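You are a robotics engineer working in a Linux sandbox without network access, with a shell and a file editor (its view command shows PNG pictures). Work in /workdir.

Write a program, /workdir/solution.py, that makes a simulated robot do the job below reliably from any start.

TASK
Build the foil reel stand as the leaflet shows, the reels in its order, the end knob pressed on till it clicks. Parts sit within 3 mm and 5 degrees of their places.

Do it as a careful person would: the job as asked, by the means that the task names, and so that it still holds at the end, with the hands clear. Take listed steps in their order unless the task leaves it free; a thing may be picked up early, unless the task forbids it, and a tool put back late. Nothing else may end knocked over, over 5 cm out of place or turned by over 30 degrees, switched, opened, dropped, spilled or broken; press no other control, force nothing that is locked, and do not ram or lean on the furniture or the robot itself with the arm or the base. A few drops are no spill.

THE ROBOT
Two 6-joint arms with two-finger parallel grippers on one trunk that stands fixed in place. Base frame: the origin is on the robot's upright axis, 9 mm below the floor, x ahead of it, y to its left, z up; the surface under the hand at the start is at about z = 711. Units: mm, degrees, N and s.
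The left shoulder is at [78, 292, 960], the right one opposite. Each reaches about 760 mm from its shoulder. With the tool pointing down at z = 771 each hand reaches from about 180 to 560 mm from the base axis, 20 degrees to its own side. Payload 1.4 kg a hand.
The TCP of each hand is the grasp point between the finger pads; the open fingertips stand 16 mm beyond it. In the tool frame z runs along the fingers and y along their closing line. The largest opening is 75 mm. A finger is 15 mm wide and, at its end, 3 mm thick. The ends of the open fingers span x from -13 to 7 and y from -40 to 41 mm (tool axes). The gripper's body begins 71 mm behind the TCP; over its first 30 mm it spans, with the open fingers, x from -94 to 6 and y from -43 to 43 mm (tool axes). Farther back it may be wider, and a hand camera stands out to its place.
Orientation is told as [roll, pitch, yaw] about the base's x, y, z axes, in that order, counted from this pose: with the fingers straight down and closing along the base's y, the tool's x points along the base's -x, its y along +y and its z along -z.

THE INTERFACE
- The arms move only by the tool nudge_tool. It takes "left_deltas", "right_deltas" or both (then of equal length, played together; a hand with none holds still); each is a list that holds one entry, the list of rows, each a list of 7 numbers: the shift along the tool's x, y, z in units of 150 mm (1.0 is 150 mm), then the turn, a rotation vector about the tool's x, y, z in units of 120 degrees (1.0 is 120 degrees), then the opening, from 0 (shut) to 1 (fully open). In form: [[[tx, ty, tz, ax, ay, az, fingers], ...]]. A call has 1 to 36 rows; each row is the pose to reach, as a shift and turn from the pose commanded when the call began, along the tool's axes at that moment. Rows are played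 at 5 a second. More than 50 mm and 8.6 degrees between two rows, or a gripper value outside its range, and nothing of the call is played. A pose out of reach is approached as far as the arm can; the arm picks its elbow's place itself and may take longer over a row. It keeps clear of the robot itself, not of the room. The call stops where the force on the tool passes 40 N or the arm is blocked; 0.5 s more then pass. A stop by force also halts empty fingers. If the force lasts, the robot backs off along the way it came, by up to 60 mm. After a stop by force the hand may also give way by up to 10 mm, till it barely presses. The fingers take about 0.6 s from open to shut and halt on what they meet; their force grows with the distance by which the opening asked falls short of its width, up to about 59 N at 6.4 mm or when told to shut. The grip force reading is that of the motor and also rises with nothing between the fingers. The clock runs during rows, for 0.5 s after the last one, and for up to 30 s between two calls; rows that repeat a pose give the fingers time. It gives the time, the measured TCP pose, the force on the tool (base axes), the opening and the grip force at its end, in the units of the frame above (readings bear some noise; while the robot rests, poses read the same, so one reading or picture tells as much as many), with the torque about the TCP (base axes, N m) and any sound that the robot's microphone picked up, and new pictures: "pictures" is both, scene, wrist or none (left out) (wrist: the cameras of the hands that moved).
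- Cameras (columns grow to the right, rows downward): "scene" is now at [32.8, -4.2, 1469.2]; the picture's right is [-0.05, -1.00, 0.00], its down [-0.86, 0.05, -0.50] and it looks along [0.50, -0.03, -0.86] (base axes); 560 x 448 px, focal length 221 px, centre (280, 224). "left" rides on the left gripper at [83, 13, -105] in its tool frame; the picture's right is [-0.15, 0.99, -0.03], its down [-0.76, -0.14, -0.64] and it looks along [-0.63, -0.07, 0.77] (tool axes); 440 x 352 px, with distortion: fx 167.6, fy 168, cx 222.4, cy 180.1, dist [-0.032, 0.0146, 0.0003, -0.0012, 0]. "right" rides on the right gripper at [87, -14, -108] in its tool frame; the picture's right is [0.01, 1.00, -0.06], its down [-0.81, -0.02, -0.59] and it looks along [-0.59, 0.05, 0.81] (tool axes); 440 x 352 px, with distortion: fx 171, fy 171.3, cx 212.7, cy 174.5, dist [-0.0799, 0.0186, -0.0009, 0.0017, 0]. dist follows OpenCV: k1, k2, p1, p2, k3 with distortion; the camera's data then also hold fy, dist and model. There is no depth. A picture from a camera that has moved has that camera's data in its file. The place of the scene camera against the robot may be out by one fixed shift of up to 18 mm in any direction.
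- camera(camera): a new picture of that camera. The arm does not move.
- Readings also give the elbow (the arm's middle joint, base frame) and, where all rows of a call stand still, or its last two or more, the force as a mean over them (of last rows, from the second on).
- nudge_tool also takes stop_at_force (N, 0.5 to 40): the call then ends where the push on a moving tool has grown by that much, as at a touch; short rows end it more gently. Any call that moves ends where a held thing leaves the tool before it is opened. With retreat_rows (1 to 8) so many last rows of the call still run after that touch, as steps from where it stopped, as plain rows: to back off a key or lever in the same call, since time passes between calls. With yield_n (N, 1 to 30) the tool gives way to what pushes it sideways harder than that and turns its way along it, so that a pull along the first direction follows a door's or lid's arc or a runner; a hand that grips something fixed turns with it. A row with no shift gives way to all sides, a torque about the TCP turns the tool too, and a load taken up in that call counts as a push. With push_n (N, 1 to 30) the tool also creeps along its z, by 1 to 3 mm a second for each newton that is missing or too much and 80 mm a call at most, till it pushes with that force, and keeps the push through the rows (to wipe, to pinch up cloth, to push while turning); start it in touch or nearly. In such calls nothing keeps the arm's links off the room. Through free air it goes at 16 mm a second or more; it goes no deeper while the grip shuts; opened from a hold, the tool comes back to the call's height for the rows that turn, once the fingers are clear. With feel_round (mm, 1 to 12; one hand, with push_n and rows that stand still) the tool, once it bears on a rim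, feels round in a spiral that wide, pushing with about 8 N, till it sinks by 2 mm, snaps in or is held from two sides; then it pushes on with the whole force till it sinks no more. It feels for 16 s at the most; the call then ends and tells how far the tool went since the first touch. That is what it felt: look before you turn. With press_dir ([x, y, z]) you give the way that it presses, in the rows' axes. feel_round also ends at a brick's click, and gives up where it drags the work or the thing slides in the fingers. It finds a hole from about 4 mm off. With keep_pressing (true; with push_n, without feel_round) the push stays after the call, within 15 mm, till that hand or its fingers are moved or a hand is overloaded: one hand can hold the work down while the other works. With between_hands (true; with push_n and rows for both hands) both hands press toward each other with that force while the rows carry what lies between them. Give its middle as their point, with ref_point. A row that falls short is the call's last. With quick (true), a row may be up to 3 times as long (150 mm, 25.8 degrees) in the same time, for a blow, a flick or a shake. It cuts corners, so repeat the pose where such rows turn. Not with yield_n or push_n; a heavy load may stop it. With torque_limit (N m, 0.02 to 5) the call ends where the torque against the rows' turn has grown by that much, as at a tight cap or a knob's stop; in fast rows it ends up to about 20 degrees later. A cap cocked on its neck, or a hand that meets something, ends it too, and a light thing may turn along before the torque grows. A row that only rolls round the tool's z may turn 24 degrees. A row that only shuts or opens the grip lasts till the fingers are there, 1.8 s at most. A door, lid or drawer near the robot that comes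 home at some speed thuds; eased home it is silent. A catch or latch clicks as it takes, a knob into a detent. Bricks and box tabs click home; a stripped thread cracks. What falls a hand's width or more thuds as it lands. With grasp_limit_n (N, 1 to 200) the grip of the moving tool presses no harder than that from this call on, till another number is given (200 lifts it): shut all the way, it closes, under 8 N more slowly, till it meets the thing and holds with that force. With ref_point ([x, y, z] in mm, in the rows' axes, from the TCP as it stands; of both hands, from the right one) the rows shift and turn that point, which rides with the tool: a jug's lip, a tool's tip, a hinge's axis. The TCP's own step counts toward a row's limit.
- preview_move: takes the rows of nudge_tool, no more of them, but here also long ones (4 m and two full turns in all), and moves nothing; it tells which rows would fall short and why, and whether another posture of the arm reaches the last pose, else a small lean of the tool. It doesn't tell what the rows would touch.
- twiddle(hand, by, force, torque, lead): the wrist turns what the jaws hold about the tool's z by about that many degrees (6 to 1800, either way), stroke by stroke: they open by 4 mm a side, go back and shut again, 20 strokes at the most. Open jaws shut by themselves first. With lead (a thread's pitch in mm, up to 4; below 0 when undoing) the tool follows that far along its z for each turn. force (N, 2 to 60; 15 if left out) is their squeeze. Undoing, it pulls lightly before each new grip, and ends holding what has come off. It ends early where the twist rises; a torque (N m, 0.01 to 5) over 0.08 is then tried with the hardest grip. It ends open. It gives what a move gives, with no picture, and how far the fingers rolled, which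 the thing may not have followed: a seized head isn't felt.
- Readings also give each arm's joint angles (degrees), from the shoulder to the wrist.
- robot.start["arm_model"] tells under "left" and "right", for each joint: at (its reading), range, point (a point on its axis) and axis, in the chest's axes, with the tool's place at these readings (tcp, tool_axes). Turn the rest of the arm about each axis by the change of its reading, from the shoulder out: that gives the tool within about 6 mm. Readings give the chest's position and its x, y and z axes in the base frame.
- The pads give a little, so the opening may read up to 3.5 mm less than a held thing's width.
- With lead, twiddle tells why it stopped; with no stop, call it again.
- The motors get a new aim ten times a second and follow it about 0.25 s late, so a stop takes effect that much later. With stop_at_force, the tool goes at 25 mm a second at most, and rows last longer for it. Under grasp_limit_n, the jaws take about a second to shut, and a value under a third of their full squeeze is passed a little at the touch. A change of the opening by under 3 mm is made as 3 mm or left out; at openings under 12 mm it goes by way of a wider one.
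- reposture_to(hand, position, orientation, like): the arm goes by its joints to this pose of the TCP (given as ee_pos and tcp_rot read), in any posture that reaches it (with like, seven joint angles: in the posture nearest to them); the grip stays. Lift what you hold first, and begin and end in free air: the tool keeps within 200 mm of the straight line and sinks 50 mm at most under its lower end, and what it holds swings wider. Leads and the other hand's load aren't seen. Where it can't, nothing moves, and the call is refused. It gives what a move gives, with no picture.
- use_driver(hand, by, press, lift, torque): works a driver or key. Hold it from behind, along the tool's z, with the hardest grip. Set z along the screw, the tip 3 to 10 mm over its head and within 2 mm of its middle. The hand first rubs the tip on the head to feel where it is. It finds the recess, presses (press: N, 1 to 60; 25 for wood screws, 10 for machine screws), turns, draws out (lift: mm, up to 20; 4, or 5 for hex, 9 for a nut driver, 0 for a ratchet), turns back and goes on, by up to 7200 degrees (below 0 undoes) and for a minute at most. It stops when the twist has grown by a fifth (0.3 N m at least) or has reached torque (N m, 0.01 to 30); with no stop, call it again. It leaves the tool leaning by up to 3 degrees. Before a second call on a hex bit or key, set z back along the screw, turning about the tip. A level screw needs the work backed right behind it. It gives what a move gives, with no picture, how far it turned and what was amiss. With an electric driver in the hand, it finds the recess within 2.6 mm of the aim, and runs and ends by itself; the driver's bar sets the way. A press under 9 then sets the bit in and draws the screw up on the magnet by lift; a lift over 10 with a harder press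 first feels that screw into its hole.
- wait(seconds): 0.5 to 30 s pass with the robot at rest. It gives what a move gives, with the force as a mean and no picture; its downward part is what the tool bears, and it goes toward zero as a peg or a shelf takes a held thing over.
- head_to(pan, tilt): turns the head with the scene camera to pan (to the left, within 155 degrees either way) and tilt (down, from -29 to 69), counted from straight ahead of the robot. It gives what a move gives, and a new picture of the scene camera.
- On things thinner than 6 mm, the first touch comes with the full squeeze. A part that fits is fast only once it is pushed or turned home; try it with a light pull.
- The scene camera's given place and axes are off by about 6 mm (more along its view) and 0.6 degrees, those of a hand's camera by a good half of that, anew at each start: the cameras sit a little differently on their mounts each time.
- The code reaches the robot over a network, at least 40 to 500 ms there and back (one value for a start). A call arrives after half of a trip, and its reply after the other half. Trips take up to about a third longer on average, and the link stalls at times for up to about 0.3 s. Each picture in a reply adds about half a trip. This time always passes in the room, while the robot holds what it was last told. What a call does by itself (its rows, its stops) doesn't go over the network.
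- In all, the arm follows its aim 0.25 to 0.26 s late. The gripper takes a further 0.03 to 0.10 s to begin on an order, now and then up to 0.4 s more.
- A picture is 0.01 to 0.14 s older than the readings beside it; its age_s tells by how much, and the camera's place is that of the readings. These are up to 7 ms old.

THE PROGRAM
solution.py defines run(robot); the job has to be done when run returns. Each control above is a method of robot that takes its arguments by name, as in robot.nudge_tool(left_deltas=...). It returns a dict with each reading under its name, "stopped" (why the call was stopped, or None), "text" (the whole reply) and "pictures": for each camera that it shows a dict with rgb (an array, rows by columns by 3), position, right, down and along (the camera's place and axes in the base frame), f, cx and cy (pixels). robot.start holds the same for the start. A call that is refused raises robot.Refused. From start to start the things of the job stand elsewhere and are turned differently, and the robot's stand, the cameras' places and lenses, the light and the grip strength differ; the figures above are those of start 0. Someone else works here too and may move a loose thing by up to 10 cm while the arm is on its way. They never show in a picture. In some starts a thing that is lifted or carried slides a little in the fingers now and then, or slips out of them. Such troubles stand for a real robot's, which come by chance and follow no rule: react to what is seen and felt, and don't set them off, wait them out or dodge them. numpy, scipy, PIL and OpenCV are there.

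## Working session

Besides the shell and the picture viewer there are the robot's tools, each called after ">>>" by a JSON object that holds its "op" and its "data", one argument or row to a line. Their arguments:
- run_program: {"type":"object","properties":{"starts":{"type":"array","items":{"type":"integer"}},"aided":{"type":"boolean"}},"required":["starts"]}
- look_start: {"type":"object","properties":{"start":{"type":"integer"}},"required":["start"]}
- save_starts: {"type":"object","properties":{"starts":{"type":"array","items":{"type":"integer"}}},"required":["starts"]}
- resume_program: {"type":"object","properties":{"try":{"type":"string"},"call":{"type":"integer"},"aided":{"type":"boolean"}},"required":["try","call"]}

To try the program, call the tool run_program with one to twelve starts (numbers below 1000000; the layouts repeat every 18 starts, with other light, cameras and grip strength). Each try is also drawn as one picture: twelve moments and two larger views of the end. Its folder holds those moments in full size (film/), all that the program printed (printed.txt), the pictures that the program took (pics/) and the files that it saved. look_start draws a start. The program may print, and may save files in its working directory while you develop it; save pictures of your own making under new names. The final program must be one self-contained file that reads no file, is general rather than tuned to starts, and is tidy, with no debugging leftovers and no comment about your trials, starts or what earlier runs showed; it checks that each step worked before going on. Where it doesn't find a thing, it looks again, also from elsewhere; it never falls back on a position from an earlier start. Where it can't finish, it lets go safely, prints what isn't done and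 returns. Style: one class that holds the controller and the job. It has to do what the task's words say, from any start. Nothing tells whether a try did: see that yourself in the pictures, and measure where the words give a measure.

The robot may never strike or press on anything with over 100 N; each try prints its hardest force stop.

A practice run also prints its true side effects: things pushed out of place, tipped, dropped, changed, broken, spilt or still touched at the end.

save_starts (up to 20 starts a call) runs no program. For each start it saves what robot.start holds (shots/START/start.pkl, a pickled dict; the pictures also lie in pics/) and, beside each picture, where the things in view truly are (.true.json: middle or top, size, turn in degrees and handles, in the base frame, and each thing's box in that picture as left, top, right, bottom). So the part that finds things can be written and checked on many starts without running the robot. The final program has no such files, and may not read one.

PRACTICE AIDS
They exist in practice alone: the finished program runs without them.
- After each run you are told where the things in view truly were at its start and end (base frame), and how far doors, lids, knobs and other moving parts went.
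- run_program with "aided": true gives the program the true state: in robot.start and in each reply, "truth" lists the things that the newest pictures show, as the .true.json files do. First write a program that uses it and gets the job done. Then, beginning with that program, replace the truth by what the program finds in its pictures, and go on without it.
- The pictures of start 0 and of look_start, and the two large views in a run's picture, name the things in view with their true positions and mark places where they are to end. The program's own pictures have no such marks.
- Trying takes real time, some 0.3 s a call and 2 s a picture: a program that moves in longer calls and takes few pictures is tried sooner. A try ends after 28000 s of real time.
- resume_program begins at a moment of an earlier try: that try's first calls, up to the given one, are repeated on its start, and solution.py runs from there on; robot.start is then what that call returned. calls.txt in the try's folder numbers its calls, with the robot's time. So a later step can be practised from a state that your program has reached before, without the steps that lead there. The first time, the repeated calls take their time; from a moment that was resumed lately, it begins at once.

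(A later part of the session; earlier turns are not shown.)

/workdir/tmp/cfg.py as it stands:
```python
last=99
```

```bash
cd /workdir && wc -l src/*.py tmp/dev.py && cat src/job.py
```

```text
    73 src/cam.py
   182 src/dots.py
   175 src/find.py
   118 src/fit.py
   701 src/job.py
   120 src/kin.py
   159 src/parts.py
   280 src/plan.py
    81 tmp/dev.py
  1889 total


# The joints are springs with friction. A joint trails its aim by LAG degrees, and by LAG_PER_LOAD more for each N m that it bears;
# it hangs DROOP beyond it. Its gear twists by the share GIVE of that, and the first one has PLAY.
# A short pulse of KICK times the lag just breaks it loose, and it comes to rest some JOG_SCATTER off.
TABLE = 711.0
STIFFNESS = np.radians([80.0, 80, 80, 10, 10, 10])
LAG = np.array([0.65, 0.69, 0.63, 1.25, 1.12, 0.95])
LAG_PER_LOAD = np.array([0.13, 0.13, 0.11, 0.35, 0.35, 0.35])
DROOP = np.array([0, 0.3, 0.12, 0.08, 0, 0])
GIVE = np.array([0.05, 0.05, 0.03, 0.075, 0.085, 0.075])
PLAY = 0.16
KICK = np.array([1.45, 1.4, 1.35, 1.3, 1.4, 1.25])
JOG_SCATTER = np.array([0.05, 0.14, 0.2, 0.06, 0.06, 0.08])
PULSE_GAIN, LONGEST_PULSE = 0.5, 0.5
SUBSETS = np.array([row for row in product((0, 1), repeat=6) if 0 < sum(row) <= 4])
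PARK = (250, 450, 1000, 0, -10, 20)
HOME = (330, 200, 980, 0, -10, 0)
LIFTS = (0, 50, 110, 180)
SURVEY = ((340, 330, 920, 0, 5, 25), (470, 290, 900, 20, 10, -100), (390, 220, 890, -20, -10, -60),
          (340, 150, 930, -15, -15, 15), (450, 70, 910, 0, -30, -15), (350, 50, 890, 10, 5, -115))


def posture(hand, values):
    """Joint angles for a place and orientation that are given for the left hand."""
    x, y, z, roll, pitch, yaw = np.array(values) * SIDE[hand] ** np.array([0, 1, 0, 1, 0, 1])
    return joints_for(hand, pose((x, y, z), tool_axes(roll, pitch, yaw)))


def between(rows, marks, wanted):
    return np.stack([np.interp(wanted, marks, column) for column in np.transpose(rows)], 1)


def spread_out(corners, spacing=3.0):
    """Points along a path through joint space, from its start on, at most so many degrees apart."""
    length = np.r_[0, np.cumsum(norm(np.diff(corners, axis=0), axis=1) + 1e-6)]
    return between(corners, length, np.linspace(0, length[-1], int(length[-1] / spacing) + 2))


def strides(hand, path):
    """The length of each step of a path, as a share of the longest row."""
    steps = change_to(forward(hand, path[:-1]), forward(hand, path[1:]))
    return np.maximum(norm(steps[:, :3], axis=1) / 48, norm(steps[:, 3:], axis=1) / 8.3) + 1e-6


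def headings(path):
    """For each step of a path, whether each joint is on its way up (1), down (-1) or at rest (0)."""
    steps = np.diff(path, axis=0)
    result = np.zeros(steps.shape)
    for joint, column in enumerate(steps.T):
        run = np.cumsum(np.r_[0, np.diff(np.sign(column)) != 0])
        total = np.bincount(run, column)[run]
        result[:, joint] = np.sign(total) * (np.abs(total) > 0.25)
    return result


def aims_for(arm, q, heading):
    """The aims that hold the joints at q against their friction and the arm's burden; the first joint is kept out of its play."""
    points, axes, tool = chain(arm.hand, q)
    torque = (axes * np.cross(carry(tool, arm.burden_at)[..., None, :] - points, arm.burden)).sum(-1) / 1000
    heading = np.where(heading == 0, np.eye(6)[0] * np.copysign(0.6, arm.aim - arm.q), heading)
    return q - DROOP + heading * (arm.lag + LAG_PER_LOAD * np.abs(joint_load(arm.hand, q) + torque)) - torque / STIFFNESS * (1 + GIVE)


def straight(arm, tools):
    """Joint readings along straight lines from where the tool is through these poses."""
    route, start = [], tool_of(arm)
    for goal in tools:
        change = change_to(start, goal)
        route += list(readings_for(arm, moved(start, np.outer(np.linspace(0, 1, int(norm(change) / 8) + 2)[1:], change))))
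        start = goal
    return route


def set_poses(items, frames):
    for item, frame in zip(items, frames):
        item.pose = frame


class Trouble(Exception):
    """A step that did not go as planned."""


class Builder:
    """Controls both arms and builds the stand."""

    def __init__(self, robot):
        self.robot, self.things, self.marks, self.clicks, self.scale = robot, {}, None, 0, 0.98
        self.arms, self.stand, self.lost = {}, [], []
        for hand in SIDE:
            q = read_joints(hand, robot.start)
            self.arms[hand] = SimpleNamespace(
                hand=hand, q=q, aim=q, sure=False, burden=np.zeros(3), burden_at=np.zeros(3),
                lag=LAG, kick=KICK,
                opening=75.0, gap=75.0, held=None, eye=inverse(read_pose(hand, robot.start)) @ view_of(robot.start['pictures'][hand]).given,
                errors=ERROR_MEAN - TABLE * (np.arange(30) == 14), seen_at=q)

    # Moving
    def read(self, reply):
        self.reply = reply
        self.clicks += any(sound in reply['text'] for sound in ('click', 'snap'))
        for hand, arm in self.arms.items():
            q = read_joints(hand, reply)
            drive = arm.aim - q
            q[0] = q[0] - PLAY * np.sign(drive[0]) if abs(drive[0]) > 0.15 else np.clip(arm.q[0], q[0] - PLAY, q[0] + PLAY)
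            arm.q, arm.gap = q - GIVE * drive, reply[hand + '_finger_gap']
            if arm.held:
                arm.held.pose = tool_of(arm) @ arm.grip
        for arm in self.arms.values():
            if arm.held and arm.gap < 6:
                item, arm.held, arm.burden = arm.held, None, 0 * Z
                raise self.missing(item)

    def play(self, aims, **options):
        """Plays rows of joint aims, by hand; tells whether they ran to their end."""
        aims = {hand: np.vstack([self.arms[hand].aim, np.clip(rows, LOW, HIGH)]) for hand, rows in aims.items()}
        marks = np.r_[0, np.cumsum(np.ceil(np.max([strides(hand, rows) for hand, rows in aims.items()], 0)))]
        for first in np.arange(0, marks[-1], 36):
            chunk = {hand: between(rows, marks, np.arange(first, min(first + 36, marks[-1]) + 1)) for hand, rows in aims.items()}
            for hand, rows in chunk.items():
                steps = inverse(forward(hand, rows[0])) @ forward(hand, rows[1:])
                fingers = np.full(len(steps), self.arms[hand].opening / 75)
                options[hand + '_deltas'] = [np.c_[steps[:, :3, 3] / 150, turn_of(steps) / 120, fingers].tolist()]
                self.arms[hand].aim = rows[-1]
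            reply = self.robot.nudge_tool(**options)
            stopped = reply['stopped'] or 'as far as the arm can' in reply['text']
            for hand in SIDE if stopped else ():
                self.arms[hand].aim, self.arms[hand].sure = read_joints(hand, reply), False
            self.read(reply)
            if stopped:
                return False
        return True

    def glide(self, routes, pace=0.85):
        """Follows routes of joint readings, by hand, aiming ahead by the joints' lag, which an empty hand's moves teach."""
        paths = {hand: spread_out([self.arms[hand].q, *route], 1.0) for hand, route in routes.items()}
        marks = {hand: np.r_[0, np.cumsum(strides(hand, path))] for hand, path in paths.items()}
        speeds = np.r_[0.6, np.ones(int(max(length[-1] for length in marks.values()) / pace)), 0.6, 0.25]
        paths = {hand: between(path, marks[hand] / marks[hand][-1], np.r_[0, np.cumsum(speeds)] / speeds.sum()) for hand, path in paths.items()}
        if not self.play({hand: aims_for(self.arms[hand], path[1:], headings(path)) for hand, path in paths.items()}):
            return False
        for hand, path in paths.items():
            arm = self.arms[hand]
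            taught = headings(path)[-1] * (np.abs(path[-1] - path[-4]) > 0.5) * (arm.sure and not arm.held)
            arm.lag = np.clip(arm.lag + 0.1 * taught * np.clip(path[-1] - arm.q, -0.5, 0.5), 0.6 * LAG, 1.5 * LAG)
        return True

    def settle(self, arm, goal, point=(0, 0, 0), tolerance=(1, 1, 1, 1, 1, 1), axes=None, tries=10):
        """Jogs single joints until the tool is at its goal, as measured at a point of the tool and along these axes."""
        for attempt in range(tries + 1):
            tool = tool_of(arm)
            weight = np.kron(np.eye(2), np.eye(3) if axes is None else axes[:3, :3].T) @ lever(tool[:3, :3] @ point) / np.array(tolerance)[:, None]
            error, slope = weight @ change_to(tool, goal), weight @ jacobian(arm.hand, arm.q)
            if norm(error) < 1.2 + 1.5 * (attempt / tries) ** 2 or attempt == tries:
                return norm(error)
            slopes, size = slope * SUBSETS[:, None], (slope ** 2).sum(0)
            steps = np.linalg.solve(slopes.transpose(0, 2, 1) @ slopes + np.diag(0.03 * size), (error @ slopes)[..., None])[..., 0]
            steps = np.sign(steps) * np.clip(np.abs(steps), 0.08, 1.0) * SUBSETS
            step = steps[(((error - steps @ slope.T) ** 2).sum(1) + (SUBSETS * JOG_SCATTER ** 2 + 0.03 * steps ** 2) @ size).argmin()]
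            before, short, rest = arm.q, np.abs(step) < LONGEST_PULSE, 0.6 * np.eye(6)[0]
            rows = before + step * [np.zeros(6), np.where(short, 1 / PULSE_GAIN, 1), np.ones(6)]
            if not self.play({arm.hand: aims_for(arm, rows, np.sign(step) * [rest, np.where(short, arm.kick, 1), np.where(short, rest, 1)])}):
                raise Trouble(f'the {arm.hand} arm was stopped')
            made = (arm.q - before) * np.sign(step)
            missing = np.where(made < 0.035, 0.08, np.clip(0.4 * (np.abs(step) - made), -0.1, 0.06))
            arm.kick = np.clip(0.95 * arm.kick + 0.05 * KICK + missing * short * (step != 0), 0.75 * KICK, 1.2 * KICK)

    def reposture(self, arm, q):
        """Goes to a posture by an absolute order, after which the arm's aim is known for sure."""
        tool = forward(arm.hand, q)
        angles = Rotation.from_matrix(tool[:3, :3] @ DOWN).as_euler('xyz', degrees=True)
        reply = self.robot.reposture_to(hand=arm.hand, position=tool[:3, 3].tolist(), orientation=angles.tolist(), like=np.insert(q, 2, 0).tolist())
        arm.aim, arm.sure = q, True
        self.read(reply)

    def other(self, arm):
        return self.arms['left' if arm.hand == 'right' else 'right']

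    def free_arms(self):
        return [arm for arm in self.arms.values() if arm.opening]

    def others(self, *items):
        return [item for item in self.things.values() if not any(item is own for own in items)]

    def room(self, arm, path):
        """How much room the arm has at each of these postures."""
        balls, other = arm_balls(arm, path), self.other(arm)
        return np.minimum(clearance(balls, self.others(arm.held)), balls_apart(balls, arm_balls(other, other.q[None])[0]) - 15)

    def travel(self, arm, goal):
        """Takes an arm to a posture by the simplest route that keeps clear of everything."""
        def lifted(q, height):
            tool = forward(arm.hand, q)
            back = unit((tool[:3, 3] - chain(arm.hand, q)[0][0]) * [1, 1, 0]) * max(0, height - 100) / 2
            return np.clip(joints_for(arm.hand, pose(Z * height - back) @ tool), LOW + 4, HIGH - 4)

        if not arm.sure:
            self.reposture(arm, arm.q)
        best, route = -np.inf, None
        for via, up, down in sorted(product((0, 1), LIFTS, LIFTS), key=lambda choice: np.dot(choice, (250, 1, 1))):
            path = spread_out([arm.q, lifted(arm.q, up), *[posture(arm.hand, HOME)] * via, lifted(goal, down), goal], 2.0)
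            room, count = self.room(arm, path), np.arange(len(path))
            spare = (room - np.minimum(25, np.minimum(room[0] + 1.5 * count, room[-1] + 1.5 * count[::-1]) - 2)).min()
            if spare > best and room[1:-1].min(initial=40) > min(5, room[0] - 1):
                best, route = spare, path
            if best >= 0:
                break
        if route is None:
            raise Trouble(f'the {arm.hand} arm has no clear way')
        if not self.glide({arm.hand: route[1:]}, 0.6 if arm.held else 0.85):
            raise Trouble(f'the {arm.hand} arm was stopped on its way')

    def slide(self, arm, tools, pace=0.25):
        """Moves the tool along straight lines through these poses."""
        if not self.glide({arm.hand: straight(arm, tools)}, pace):
            raise Trouble(f'the {arm.hand} arm was stopped')

    def park(self, arm):
        if norm(arm.q - posture(arm.hand, PARK)) > 5:
            self.travel(arm, posture(arm.hand, PARK))

    def fingers(self, arm, opening, force=200):
        arm.opening = opening
        self.play({arm.hand: [aims_for(arm, arm.q, np.zeros(6))] * (7 if opening == 0 else 3)}, grasp_limit_n=force)

    # Seeing
    def hand_view(self, arm):
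        """A new picture of a hand's camera, laid on the cloth's spots where they match."""
        view = view_of(self.robot.camera(camera=arm.hand)['pictures'][arm.hand])
        view.state, view.pose = SimpleNamespace(**vars(arm)), true_poses(arm, arm.errors)[1]
        for searches in [(9, 30)] if self.things else [(70,), (8,)]:
            view.spots = find_spots(view, 380)
            matches = (match_spots(view, self.marks, search) for search in searches)
            view.match = next((match for match in matches if match and match.share > 0.6), None)
            if view.match is None:
                break
            view.pose = view.match.pose
        return view

    def look(self, arm):
        """Takes a hand's picture and learns from it how the arm truly stands."""
        view = self.hand_view(arm)
        kept = np.r_[np.ones(24), np.full(6, 0.8 * np.exp(-norm(arm.q - arm.seen_at) / 30))]
        outward = 0.3 * (stretch(arm.q) - stretch(arm.seen_at)) * np.cross(chain(arm.hand, arm.q)[1][1], Z)
        arm.errors, arm.seen_at = arm.errors * kept, arm.q
        arm.doubt = arm.doubt * np.outer(kept, kept) + np.diag((1 - kept ** 2) * ERROR_SPREAD ** 2)
        arm.doubt[12:15, 12:15] += np.outer(outward, outward)
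        if view.match:
            _, camera, slope = true_poses(arm, arm.errors)
            surprise = change_to(camera, view.pose)
            spread = slope @ arm.doubt @ slope.T + 2 * inverse(view.match.firmness) + np.diag(VIEW_SPREAD ** 2)
            gain = arm.doubt @ slope.T @ inverse(spread * max(1, surprise @ np.linalg.solve(spread, surprise) / 25))
            arm.errors, arm.doubt = arm.errors + gain @ surprise, arm.doubt - gain @ slope @ arm.doubt
            view.surprise = surprise
        tool, view.pose, _ = true_poses(arm, arm.errors)
        if arm.held:
            arm.held.pose = tool @ arm.grip
        view.hands = [hand_of(other) for other in self.arms.values()]
        balance(view)
        return view

    def overview(self):
        """A new picture of the scene camera."""
        view = view_of(self.robot.camera(camera='scene')['pictures']['scene'])
        view.pose, view.hands = self.scene.pose, [model(arm) for arm in self.arms.values() for model in (hand_of, limbs_of)]
        view.spots = find_spots(view, 900)
        balance(view)
        return view

    def survey(self):
        """Looks over the table with all cameras, maps the cloth's spots and measures both arms' errors."""
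        self.glide({hand: [posture(hand, PARK)] for hand in SIDE})
< truncated lines 284-427 >
... in the stand's frame, as measured at a point of the part."""
        return self.settle(arm, self.tools_for(arm, frame), carry(arm.grip, point * self.scale), tolerance, self.stand[0].pose, tries)

    def offset(self, item, frame):
        """How far a part lies from a pose in the stand's frame."""
        return change_to(frame, inverse(self.stand[0].pose) @ item.pose)

    def bear(self, arm, burden):
        """Stays in place while the force on the hand changes to this one."""
        start, aims = arm.q, []
        for arm.burden in np.linspace(arm.burden, burden, int(norm(burden - arm.burden) / 2) + 3)[1:]:
            aims.append(aims_for(arm, start, np.zeros(6)))
        self.play({arm.hand: aims})

    def release(self, arm, way):
        """Opens the fingers and draws the hand away."""
        if norm(arm.burden) > 3:
            self.bear(arm, 0 * Z)
        arm.held, arm.burden = None, 0 * Z
        self.fingers(arm, min(75, arm.gap + min(SPARE_OPENING, arm.gap + 3)))
        self.slide(arm, [pose(way) @ tool_of(arm)])

    # The job
    def press_down(self, arm, frame, force):
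        """Lowers the held part to a pose in the stand's frame, pressing with about this force if it gets there."""
        self.slide(arm, [self.tools_for(arm, frame)], 0.15)
        weight, arm.burden = arm.burden, arm.burden + force * Z
        self.play({arm.hand: [aims_for(arm, arm.q, np.eye(6)[1])] * 2})
        arm.burden = weight

    def add_to_stand(self, arm, frame):
        """Lets go of a part that is in its seat, and sees how it sits."""
        item = arm.held
        self.release(arm, leeway(item))
        item.pose = self.stand[0].pose @ frame
        views = [self.look(arm)]
        self.refit_stand(views)
        item.pose = self.stand[0].pose @ frame
        self.refit([item], views, 1, 0.5, 0.7, 0.5, 0.7, 0.7, axes=item.pose)
        self.stand.append(item)

    def bring(self, arm, frame):
        """Carries the held part to a pose in the stand's frame and takes a look at both."""
        self.travel(arm, readings_for(arm, self.tools_for(arm, frame)))
        views = [self.look(arm)]
        self.refit_held(arm, views)
        self.refit_stand(views)
        return views

    def set_cheek(self, item, frames):
        """Dips one corner of the tenon into the pocket, draws it into the pocket's corner and rights the cheek."""
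        def tilted(lean, share, ahead, height):
            inward = np.array([-np.sign(mouth[0, 3]), lean, 0])
            corner = (inward * (CHEEK_A, TENON_B, 0) - Z * TENON) * self.scale
            tilt = turn(share * np.cross(Z, inward * (10, 6, 0)))
            return pose(inward * (0.7, 1, 0) * ahead + Z * height) @ mouth @ pose(corner, tilt) @ pose(-corner)

        arm, mouth = self.fetch(item, self.stand[0].pose @ frames), raised(frames[0], TENON * self.scale)
        for lean in 2 * sorted((1, -1), key=lambda lean: strain(arm, self.tools_for(arm, tilted(lean, 1, 0, 0)))):
            self.bring(arm, tilted(lean, 1, -5, 26))
            self.slide(arm, [self.tools_for(arm, tilted(lean, 1, -2.5, 4))], 0.2)
            self.align(arm, tilted(lean, 1, -2.5, 4), -Z * TENON, (0.8, 0.8, 2, 1.2, 1.2, 0.7))
            self.slide(arm, [self.tools_for(arm, tilted(lean, *stage)) for stage in ((1, -2.5, -2.5), (1, 6, -4), (0.5, 4, -10))], 0.06)
            if self.offset(item, tilted(lean, 0.5, 0, 0))[2] < -3.5:
                self.slide(arm, [self.tools_for(arm, tilted(lean, 0, 1, -14))], 0.1)
                self.press_down(arm, frames[0], 2)
                if self.offset(item, frames[0])[2] < 6:
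                    return self.add_to_stand(arm, frames[0])
            self.slide(arm, [raised(tool_of(arm), 30)])
        raise Trouble('a cheek does not go into its pocket')

    def set_reel(self, item, frames):
        arm = self.fetch(item, self.stand[0].pose @ frames)
        self.bring(arm, frames[-1])
        entry = raised(frames[1], 2 * REEL_R * self.scale)
        self.slide(arm, [self.tools_for(arm, entry)])
        self.align(arm, entry, -Z * REEL_R, (0.6, 2, 2, 9, 0.7, 0.7))
        self.slide(arm, [self.tools_for(arm, frames[1])])
        self.slide(arm, [self.tools_for(arm, raised(frames[0], 3))], 0.1)
        self.align(arm, raised(frames[0], 2), 0 * Z, (0.6, 1.5, 2, 9, 1.5, 1.2), 6)
        self.slide(arm, [self.tools_for(arm, raised(frames[0], -2))], 0.1)
        self.add_to_stand(arm, frames[0])

    def hold_down(self, arm):
        """Presses the base onto the table with shut fingertips."""
        base = self.stand[0]
        cost, tool = bracing(arm, base, self.others())
        if not np.isfinite(cost):
            raise Trouble("the base can't be held down")
        spot = inverse(base.pose) @ tool
        self.fingers(arm, 0)
        self.travel(arm, readings_for(arm, base.pose @ pose(BRACE_WAY) @ spot))
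        self.refit_stand([self.look(arm)])
        self.slide(arm, base.pose @ pose(np.array([0.75 * BRACE_WAY, 10 * Z, -2 * Z])) @ spot, 0.2)
        arm.burden_at = np.array([6, 0, 16])
        self.bear(arm, 12 * Z)

    def thread(self, arm, frame):
        """Pushes the held spindle toward a pose in the stand's frame, harder where it sticks; tells whether it got there."""
        weight, push, left, bias = arm.burden, 0, self.offset(arm.held, frame)[0], np.zeros(6)
        braced = tool_of(self.other(arm))
        for _ in range(40):
            wanted = pose(X * max(-4, left - 13)) @ frame
            arm.burden = weight + push * self.stand[0].pose[:3, 0]
            self.slide(arm, [self.tools_for(arm, moved(wanted, bias))], 0.15)
            bias = (0.6 * bias - 0.4 * self.offset(arm.held, wanted)) * (0, 1, 1, 0, 1, 1)
            before, left = left, self.offset(arm.held, frame)[0]
            push = push + 2 if before - left < 3 else max(0, push - 2 * (before - left > 11))
            if push > 8 or left < -2 or norm(change_to(braced, tool_of(self.other(arm)))[:2]) > 5:
                break
        self.bear(arm, weight)
        self.refit_stand([self.look(self.other(arm))])
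        return self.offset(arm.held, frame)[0] < 6

    def set_spindle(self, item, frames):
        """One hand holds the stand down while the other threads the spindle."""
        arm = self.fetch(item, self.stand[0].pose @ frames)
        self.travel(arm, readings_for(arm, self.tools_for(arm, frames[-1])))
        views = [self.look(arm)] + self.observe([self.other(arm)], carry(placed(item), -X * (SHAFT - 20)), self.stand[0].pose[:3, :3] @ (0.2, 1, -0.5))
        self.refit_stand(views)
        self.refit_held(arm, views)
        self.hold_down(self.other(arm))
        tip = -X * SHAFT * self.scale
        for aside in (0 * Z, -2 * Z, 2 * Z, 2 * Y, -2 * Y):
            out = min(self.offset(item, frames[0])[0] + 8, 5 - tip[0])
            frame = frames[0] @ pose(axes=turn(np.degrees(np.cross(tip, aside)) / (tip @ tip)))
            self.slide(arm, [self.tools_for(arm, pose(X * out) @ frame)], 0.15)
            self.align(arm, pose(X * out) @ frame, -X * SHAFT, (3, 0.7, 0.7, 9, 0.4, 0.4), 10 if out > -tip[0] else 2)
            if self.thread(arm, frame):
                self.release(self.other(arm), self.stand[0].pose[:3, :3] @ BRACE_WAY)
                return self.add_to_stand(arm, frames[0])
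        raise Trouble('the spindle does not go through')

    def squeeze(self, arm, backer):
        """Presses both hands toward each other along the stand, harder and harder; tells whether there was a click."""
        def press(forces):
            aims = {hand: [] for hand in SIDE}
            for force, (one, sign) in product(forces, ((arm, -1), (backer, 1))):
                one.burden = sign * force * self.stand[0].pose[:3, 0]
                aims[one.hand].append(aims_for(one, starts[one.hand], np.zeros(6)))
                one.burden = 0 * Z
            return self.play(aims)

        clicks, starts = self.clicks, {one.hand: one.q for one in (arm, backer)}
        for hardest in range(2, 35, 2):
            if not press([hardest - 1, hardest]):
                return self.clicks > clicks
            if self.clicks > clicks:
                break
        press(np.linspace(hardest, 0, 10))
        return self.clicks > clicks

    def set_knob(self, item, frames):
        """One hand holds the spindle by its head while the other presses the knob on."""
        arm, spindle = self.fetch(item, self.stand[0].pose @ frames), self.things['spindle']
        self.travel(arm, readings_for(arm, self.tools_for(arm, frames[-1])))
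        backer = self.pinch_in_stand(spindle, [self.other(arm)])
        self.bring(arm, frames[-1])
        self.slide(arm, [self.tools_for(arm, frames[1]), self.tools_for(arm, pose(X * 8) @ frames[1])])
        self.align(arm, pose(X * 8) @ frames[1], X * KNOB_HALF, (2, 0.7, 0.7, 9, 0.6, 0.6))
        self.slide(arm, [self.tools_for(arm, frames[0])], 0.1)
        clicked = self.squeeze(arm, backer)
        self.release(backer, leeway(spindle))
        if not clicked:
            self.slide(arm, [self.tools_for(arm, frames[1])])
            raise Trouble('the knob did not click')
        self.add_to_stand(arm, frames[0])

    def gauge_reels(self):
        """The reels from left to right, and how far each lies from its place along the stand, as seen from above."""
        for aside in (0.3, 0, 0.6):
            views = self.observe(self.free_arms(), carry(self.stand[0].pose, Z * (TROUGH_Z + REEL_R)), self.stand[0].pose[:3, :3] @ (0, aside, -1))
            self.refit_stand(views)
            frames = self.stand[0].pose @ pose(self.scale * (np.outer(np.arange(4) - 1.5, 2 * REEL_HALF * X) + Z * (TROUGH_Z + 0.5)))
            shifts = [gauge_reel(views[0], frame, self.scale, self.stand[1:3]) for frame in frames]
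            if None not in shifts:
                reels = [self.things[name] for name in self.order]
                set_poses(reels, frames @ pose(np.outer(shifts, X)))
                return reels, shifts - (np.arange(4) - 1.5) * (REEL_PITCH - 2 * REEL_HALF) * self.scale
        raise Trouble("the reels can't be seen")

    def space_reels(self):
        """Slides the reels that were jostled or dragged along back to their places."""
        for allowed in (1.4, 1.6, 1.8, 2.0, 2.3, 2.6):
            reels, errors = self.gauge_reels()
            if np.abs(errors).max() < allowed:
                return
            for k in [k for k in (3, 2, 1, 0) if errors[k] < -1.1] + [k for k in range(4) if errors[k] > 1.1]:
                arm = self.pinch_in_stand(reels[k], self.free_arms())
                goal = pose(-errors[k] * self.stand[0].pose[:3, 0]) @ tool_of(arm)
                if abs(errors[k]) > 3:
                    self.slide(arm, [goal], 0.06)
                self.settle(arm, goal, arm.grip[:3, 3], (0.4, 1.3, 1.5, 3, 2, 2), self.stand[0].pose, 8)
                self.release(arm, leeway(reels[k]))
        raise Trouble('the reels do not stay in their places')

    def set_bar(self, item, frames):
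        arm = self.fetch(item, self.stand[0].pose @ frames)
        for _ in range(3):
            self.bring(arm, frames[-1])
            self.slide(arm, [self.tools_for(arm, frames[1])])
            self.align(arm, frames[1], 0 * Z, (0.6, 0.6, 2, 1.2, 0.7, 0.4))
            self.press_down(arm, frames[0], 3)
            if self.offset(item, frames[0])[2] < 5:
                return self.add_to_stand(arm, frames[0])
            self.slide(arm, [raised(tool_of(arm), 25)])
        raise Trouble('the top bar does not go onto the pegs')

    def shift(self, item, place):
        """Sets a thing down at another place on the table."""
        arm = self.fetch(item, approach(item, place))
        self.travel(arm, readings_for(arm, raised(place, 30) @ inverse(arm.grip)))
        self.slide(arm, [raised(place, -4) @ inverse(arm.grip)], 0.15)
        self.release(arm, leeway(item))
        item.pose = place
        if not self.refit([item], [self.look(arm)], 3, 3, 0.2, 0, 0, 2):
            raise self.missing(item)

    def set_base(self, base, _):
        """Brings the base, green edge to the robot, to where both arms can build on it; the top bar makes way."""
        bar = self.things['bar']
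        cost, site = choose_site(self.arms, self.things, self.steps[1:], self.depth)
        free_cost, free_site = choose_site(self.arms, {name: item for name, item in self.things.items() if item is not bar}, self.steps[1:], self.depth)
        if free_cost + 2 < cost:
            reserved = [thing('base', free_site @ pose(X * x), self.scale) for x in (0, -170)]
            _, place = staging_place(self.free_arms(), bar, free_site @ self.steps[-1][1], self.others() + reserved, self.depth)
            if place is not None:
                self.shift(bar, place)
                site = free_site
        if site is None:
            raise Trouble('there is no place at which the arms can build the stand')
        if not np.allclose(site, base.pose):
            self.shift(base, site)

    def read_leaflet(self):
        """The reels' order, read from close by."""
        leaflet, views = self.things['leaflet'], []
        sheet = placed(leaflet) @ SHEET
        for aside in (0, 0.5, -0.5):
            views += self.observe(list(self.arms.values()), carry(sheet, (50, 75, 0)), sheet[:3, :3] @ (aside, 0, -1))
            self.refit([leaflet], views, 3, 3, 1, 0.5, 0.5, 1)
            order, margin = read_order(views, leaflet, self.others(leaflet))
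            if margin > 0.3:
                return order
        raise Trouble("the leaflet can't be read")

    def prepare(self):
        self.find_all(self.survey())
        self.stand = [self.things['base']]
        for arm in self.arms.values():
            self.park(arm)
        self.order = self.read_leaflet()
        self.steps = seats(self.order, self.scale)

    def recover(self):
        """Frees the hands of all but a part that is being carried, and searches for what is lost."""
        for arm in self.arms.values():
            if not arm.held and not arm.opening:
                self.release(arm, 60 * Z)
        for arm in self.free_arms():
            self.park(arm)
        while self.lost:
            self.find_again(self.lost[-1])
            self.lost.pop()

    def persist(self, action, *arguments):
        """Does something, and after each trouble tries again from how things then stand."""
        for attempt in range(5):
            try:
                if attempt:
                    self.recover()
                return action(*arguments)
            except Trouble:
                if attempt == 4:
                    raise

    def do_step(self, k):
        name, frames = self.steps[k]
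        item = self.things[name]
        if name in ('spindle', 'bar'):
            self.persist(self.space_reels)
        self.persist(getattr(self, 'set_reel' if item.kind in REELS else 'set_' + item.kind), item, frames)

    def finish(self):
        for arm in self.arms.values():
            self.park(arm)
```

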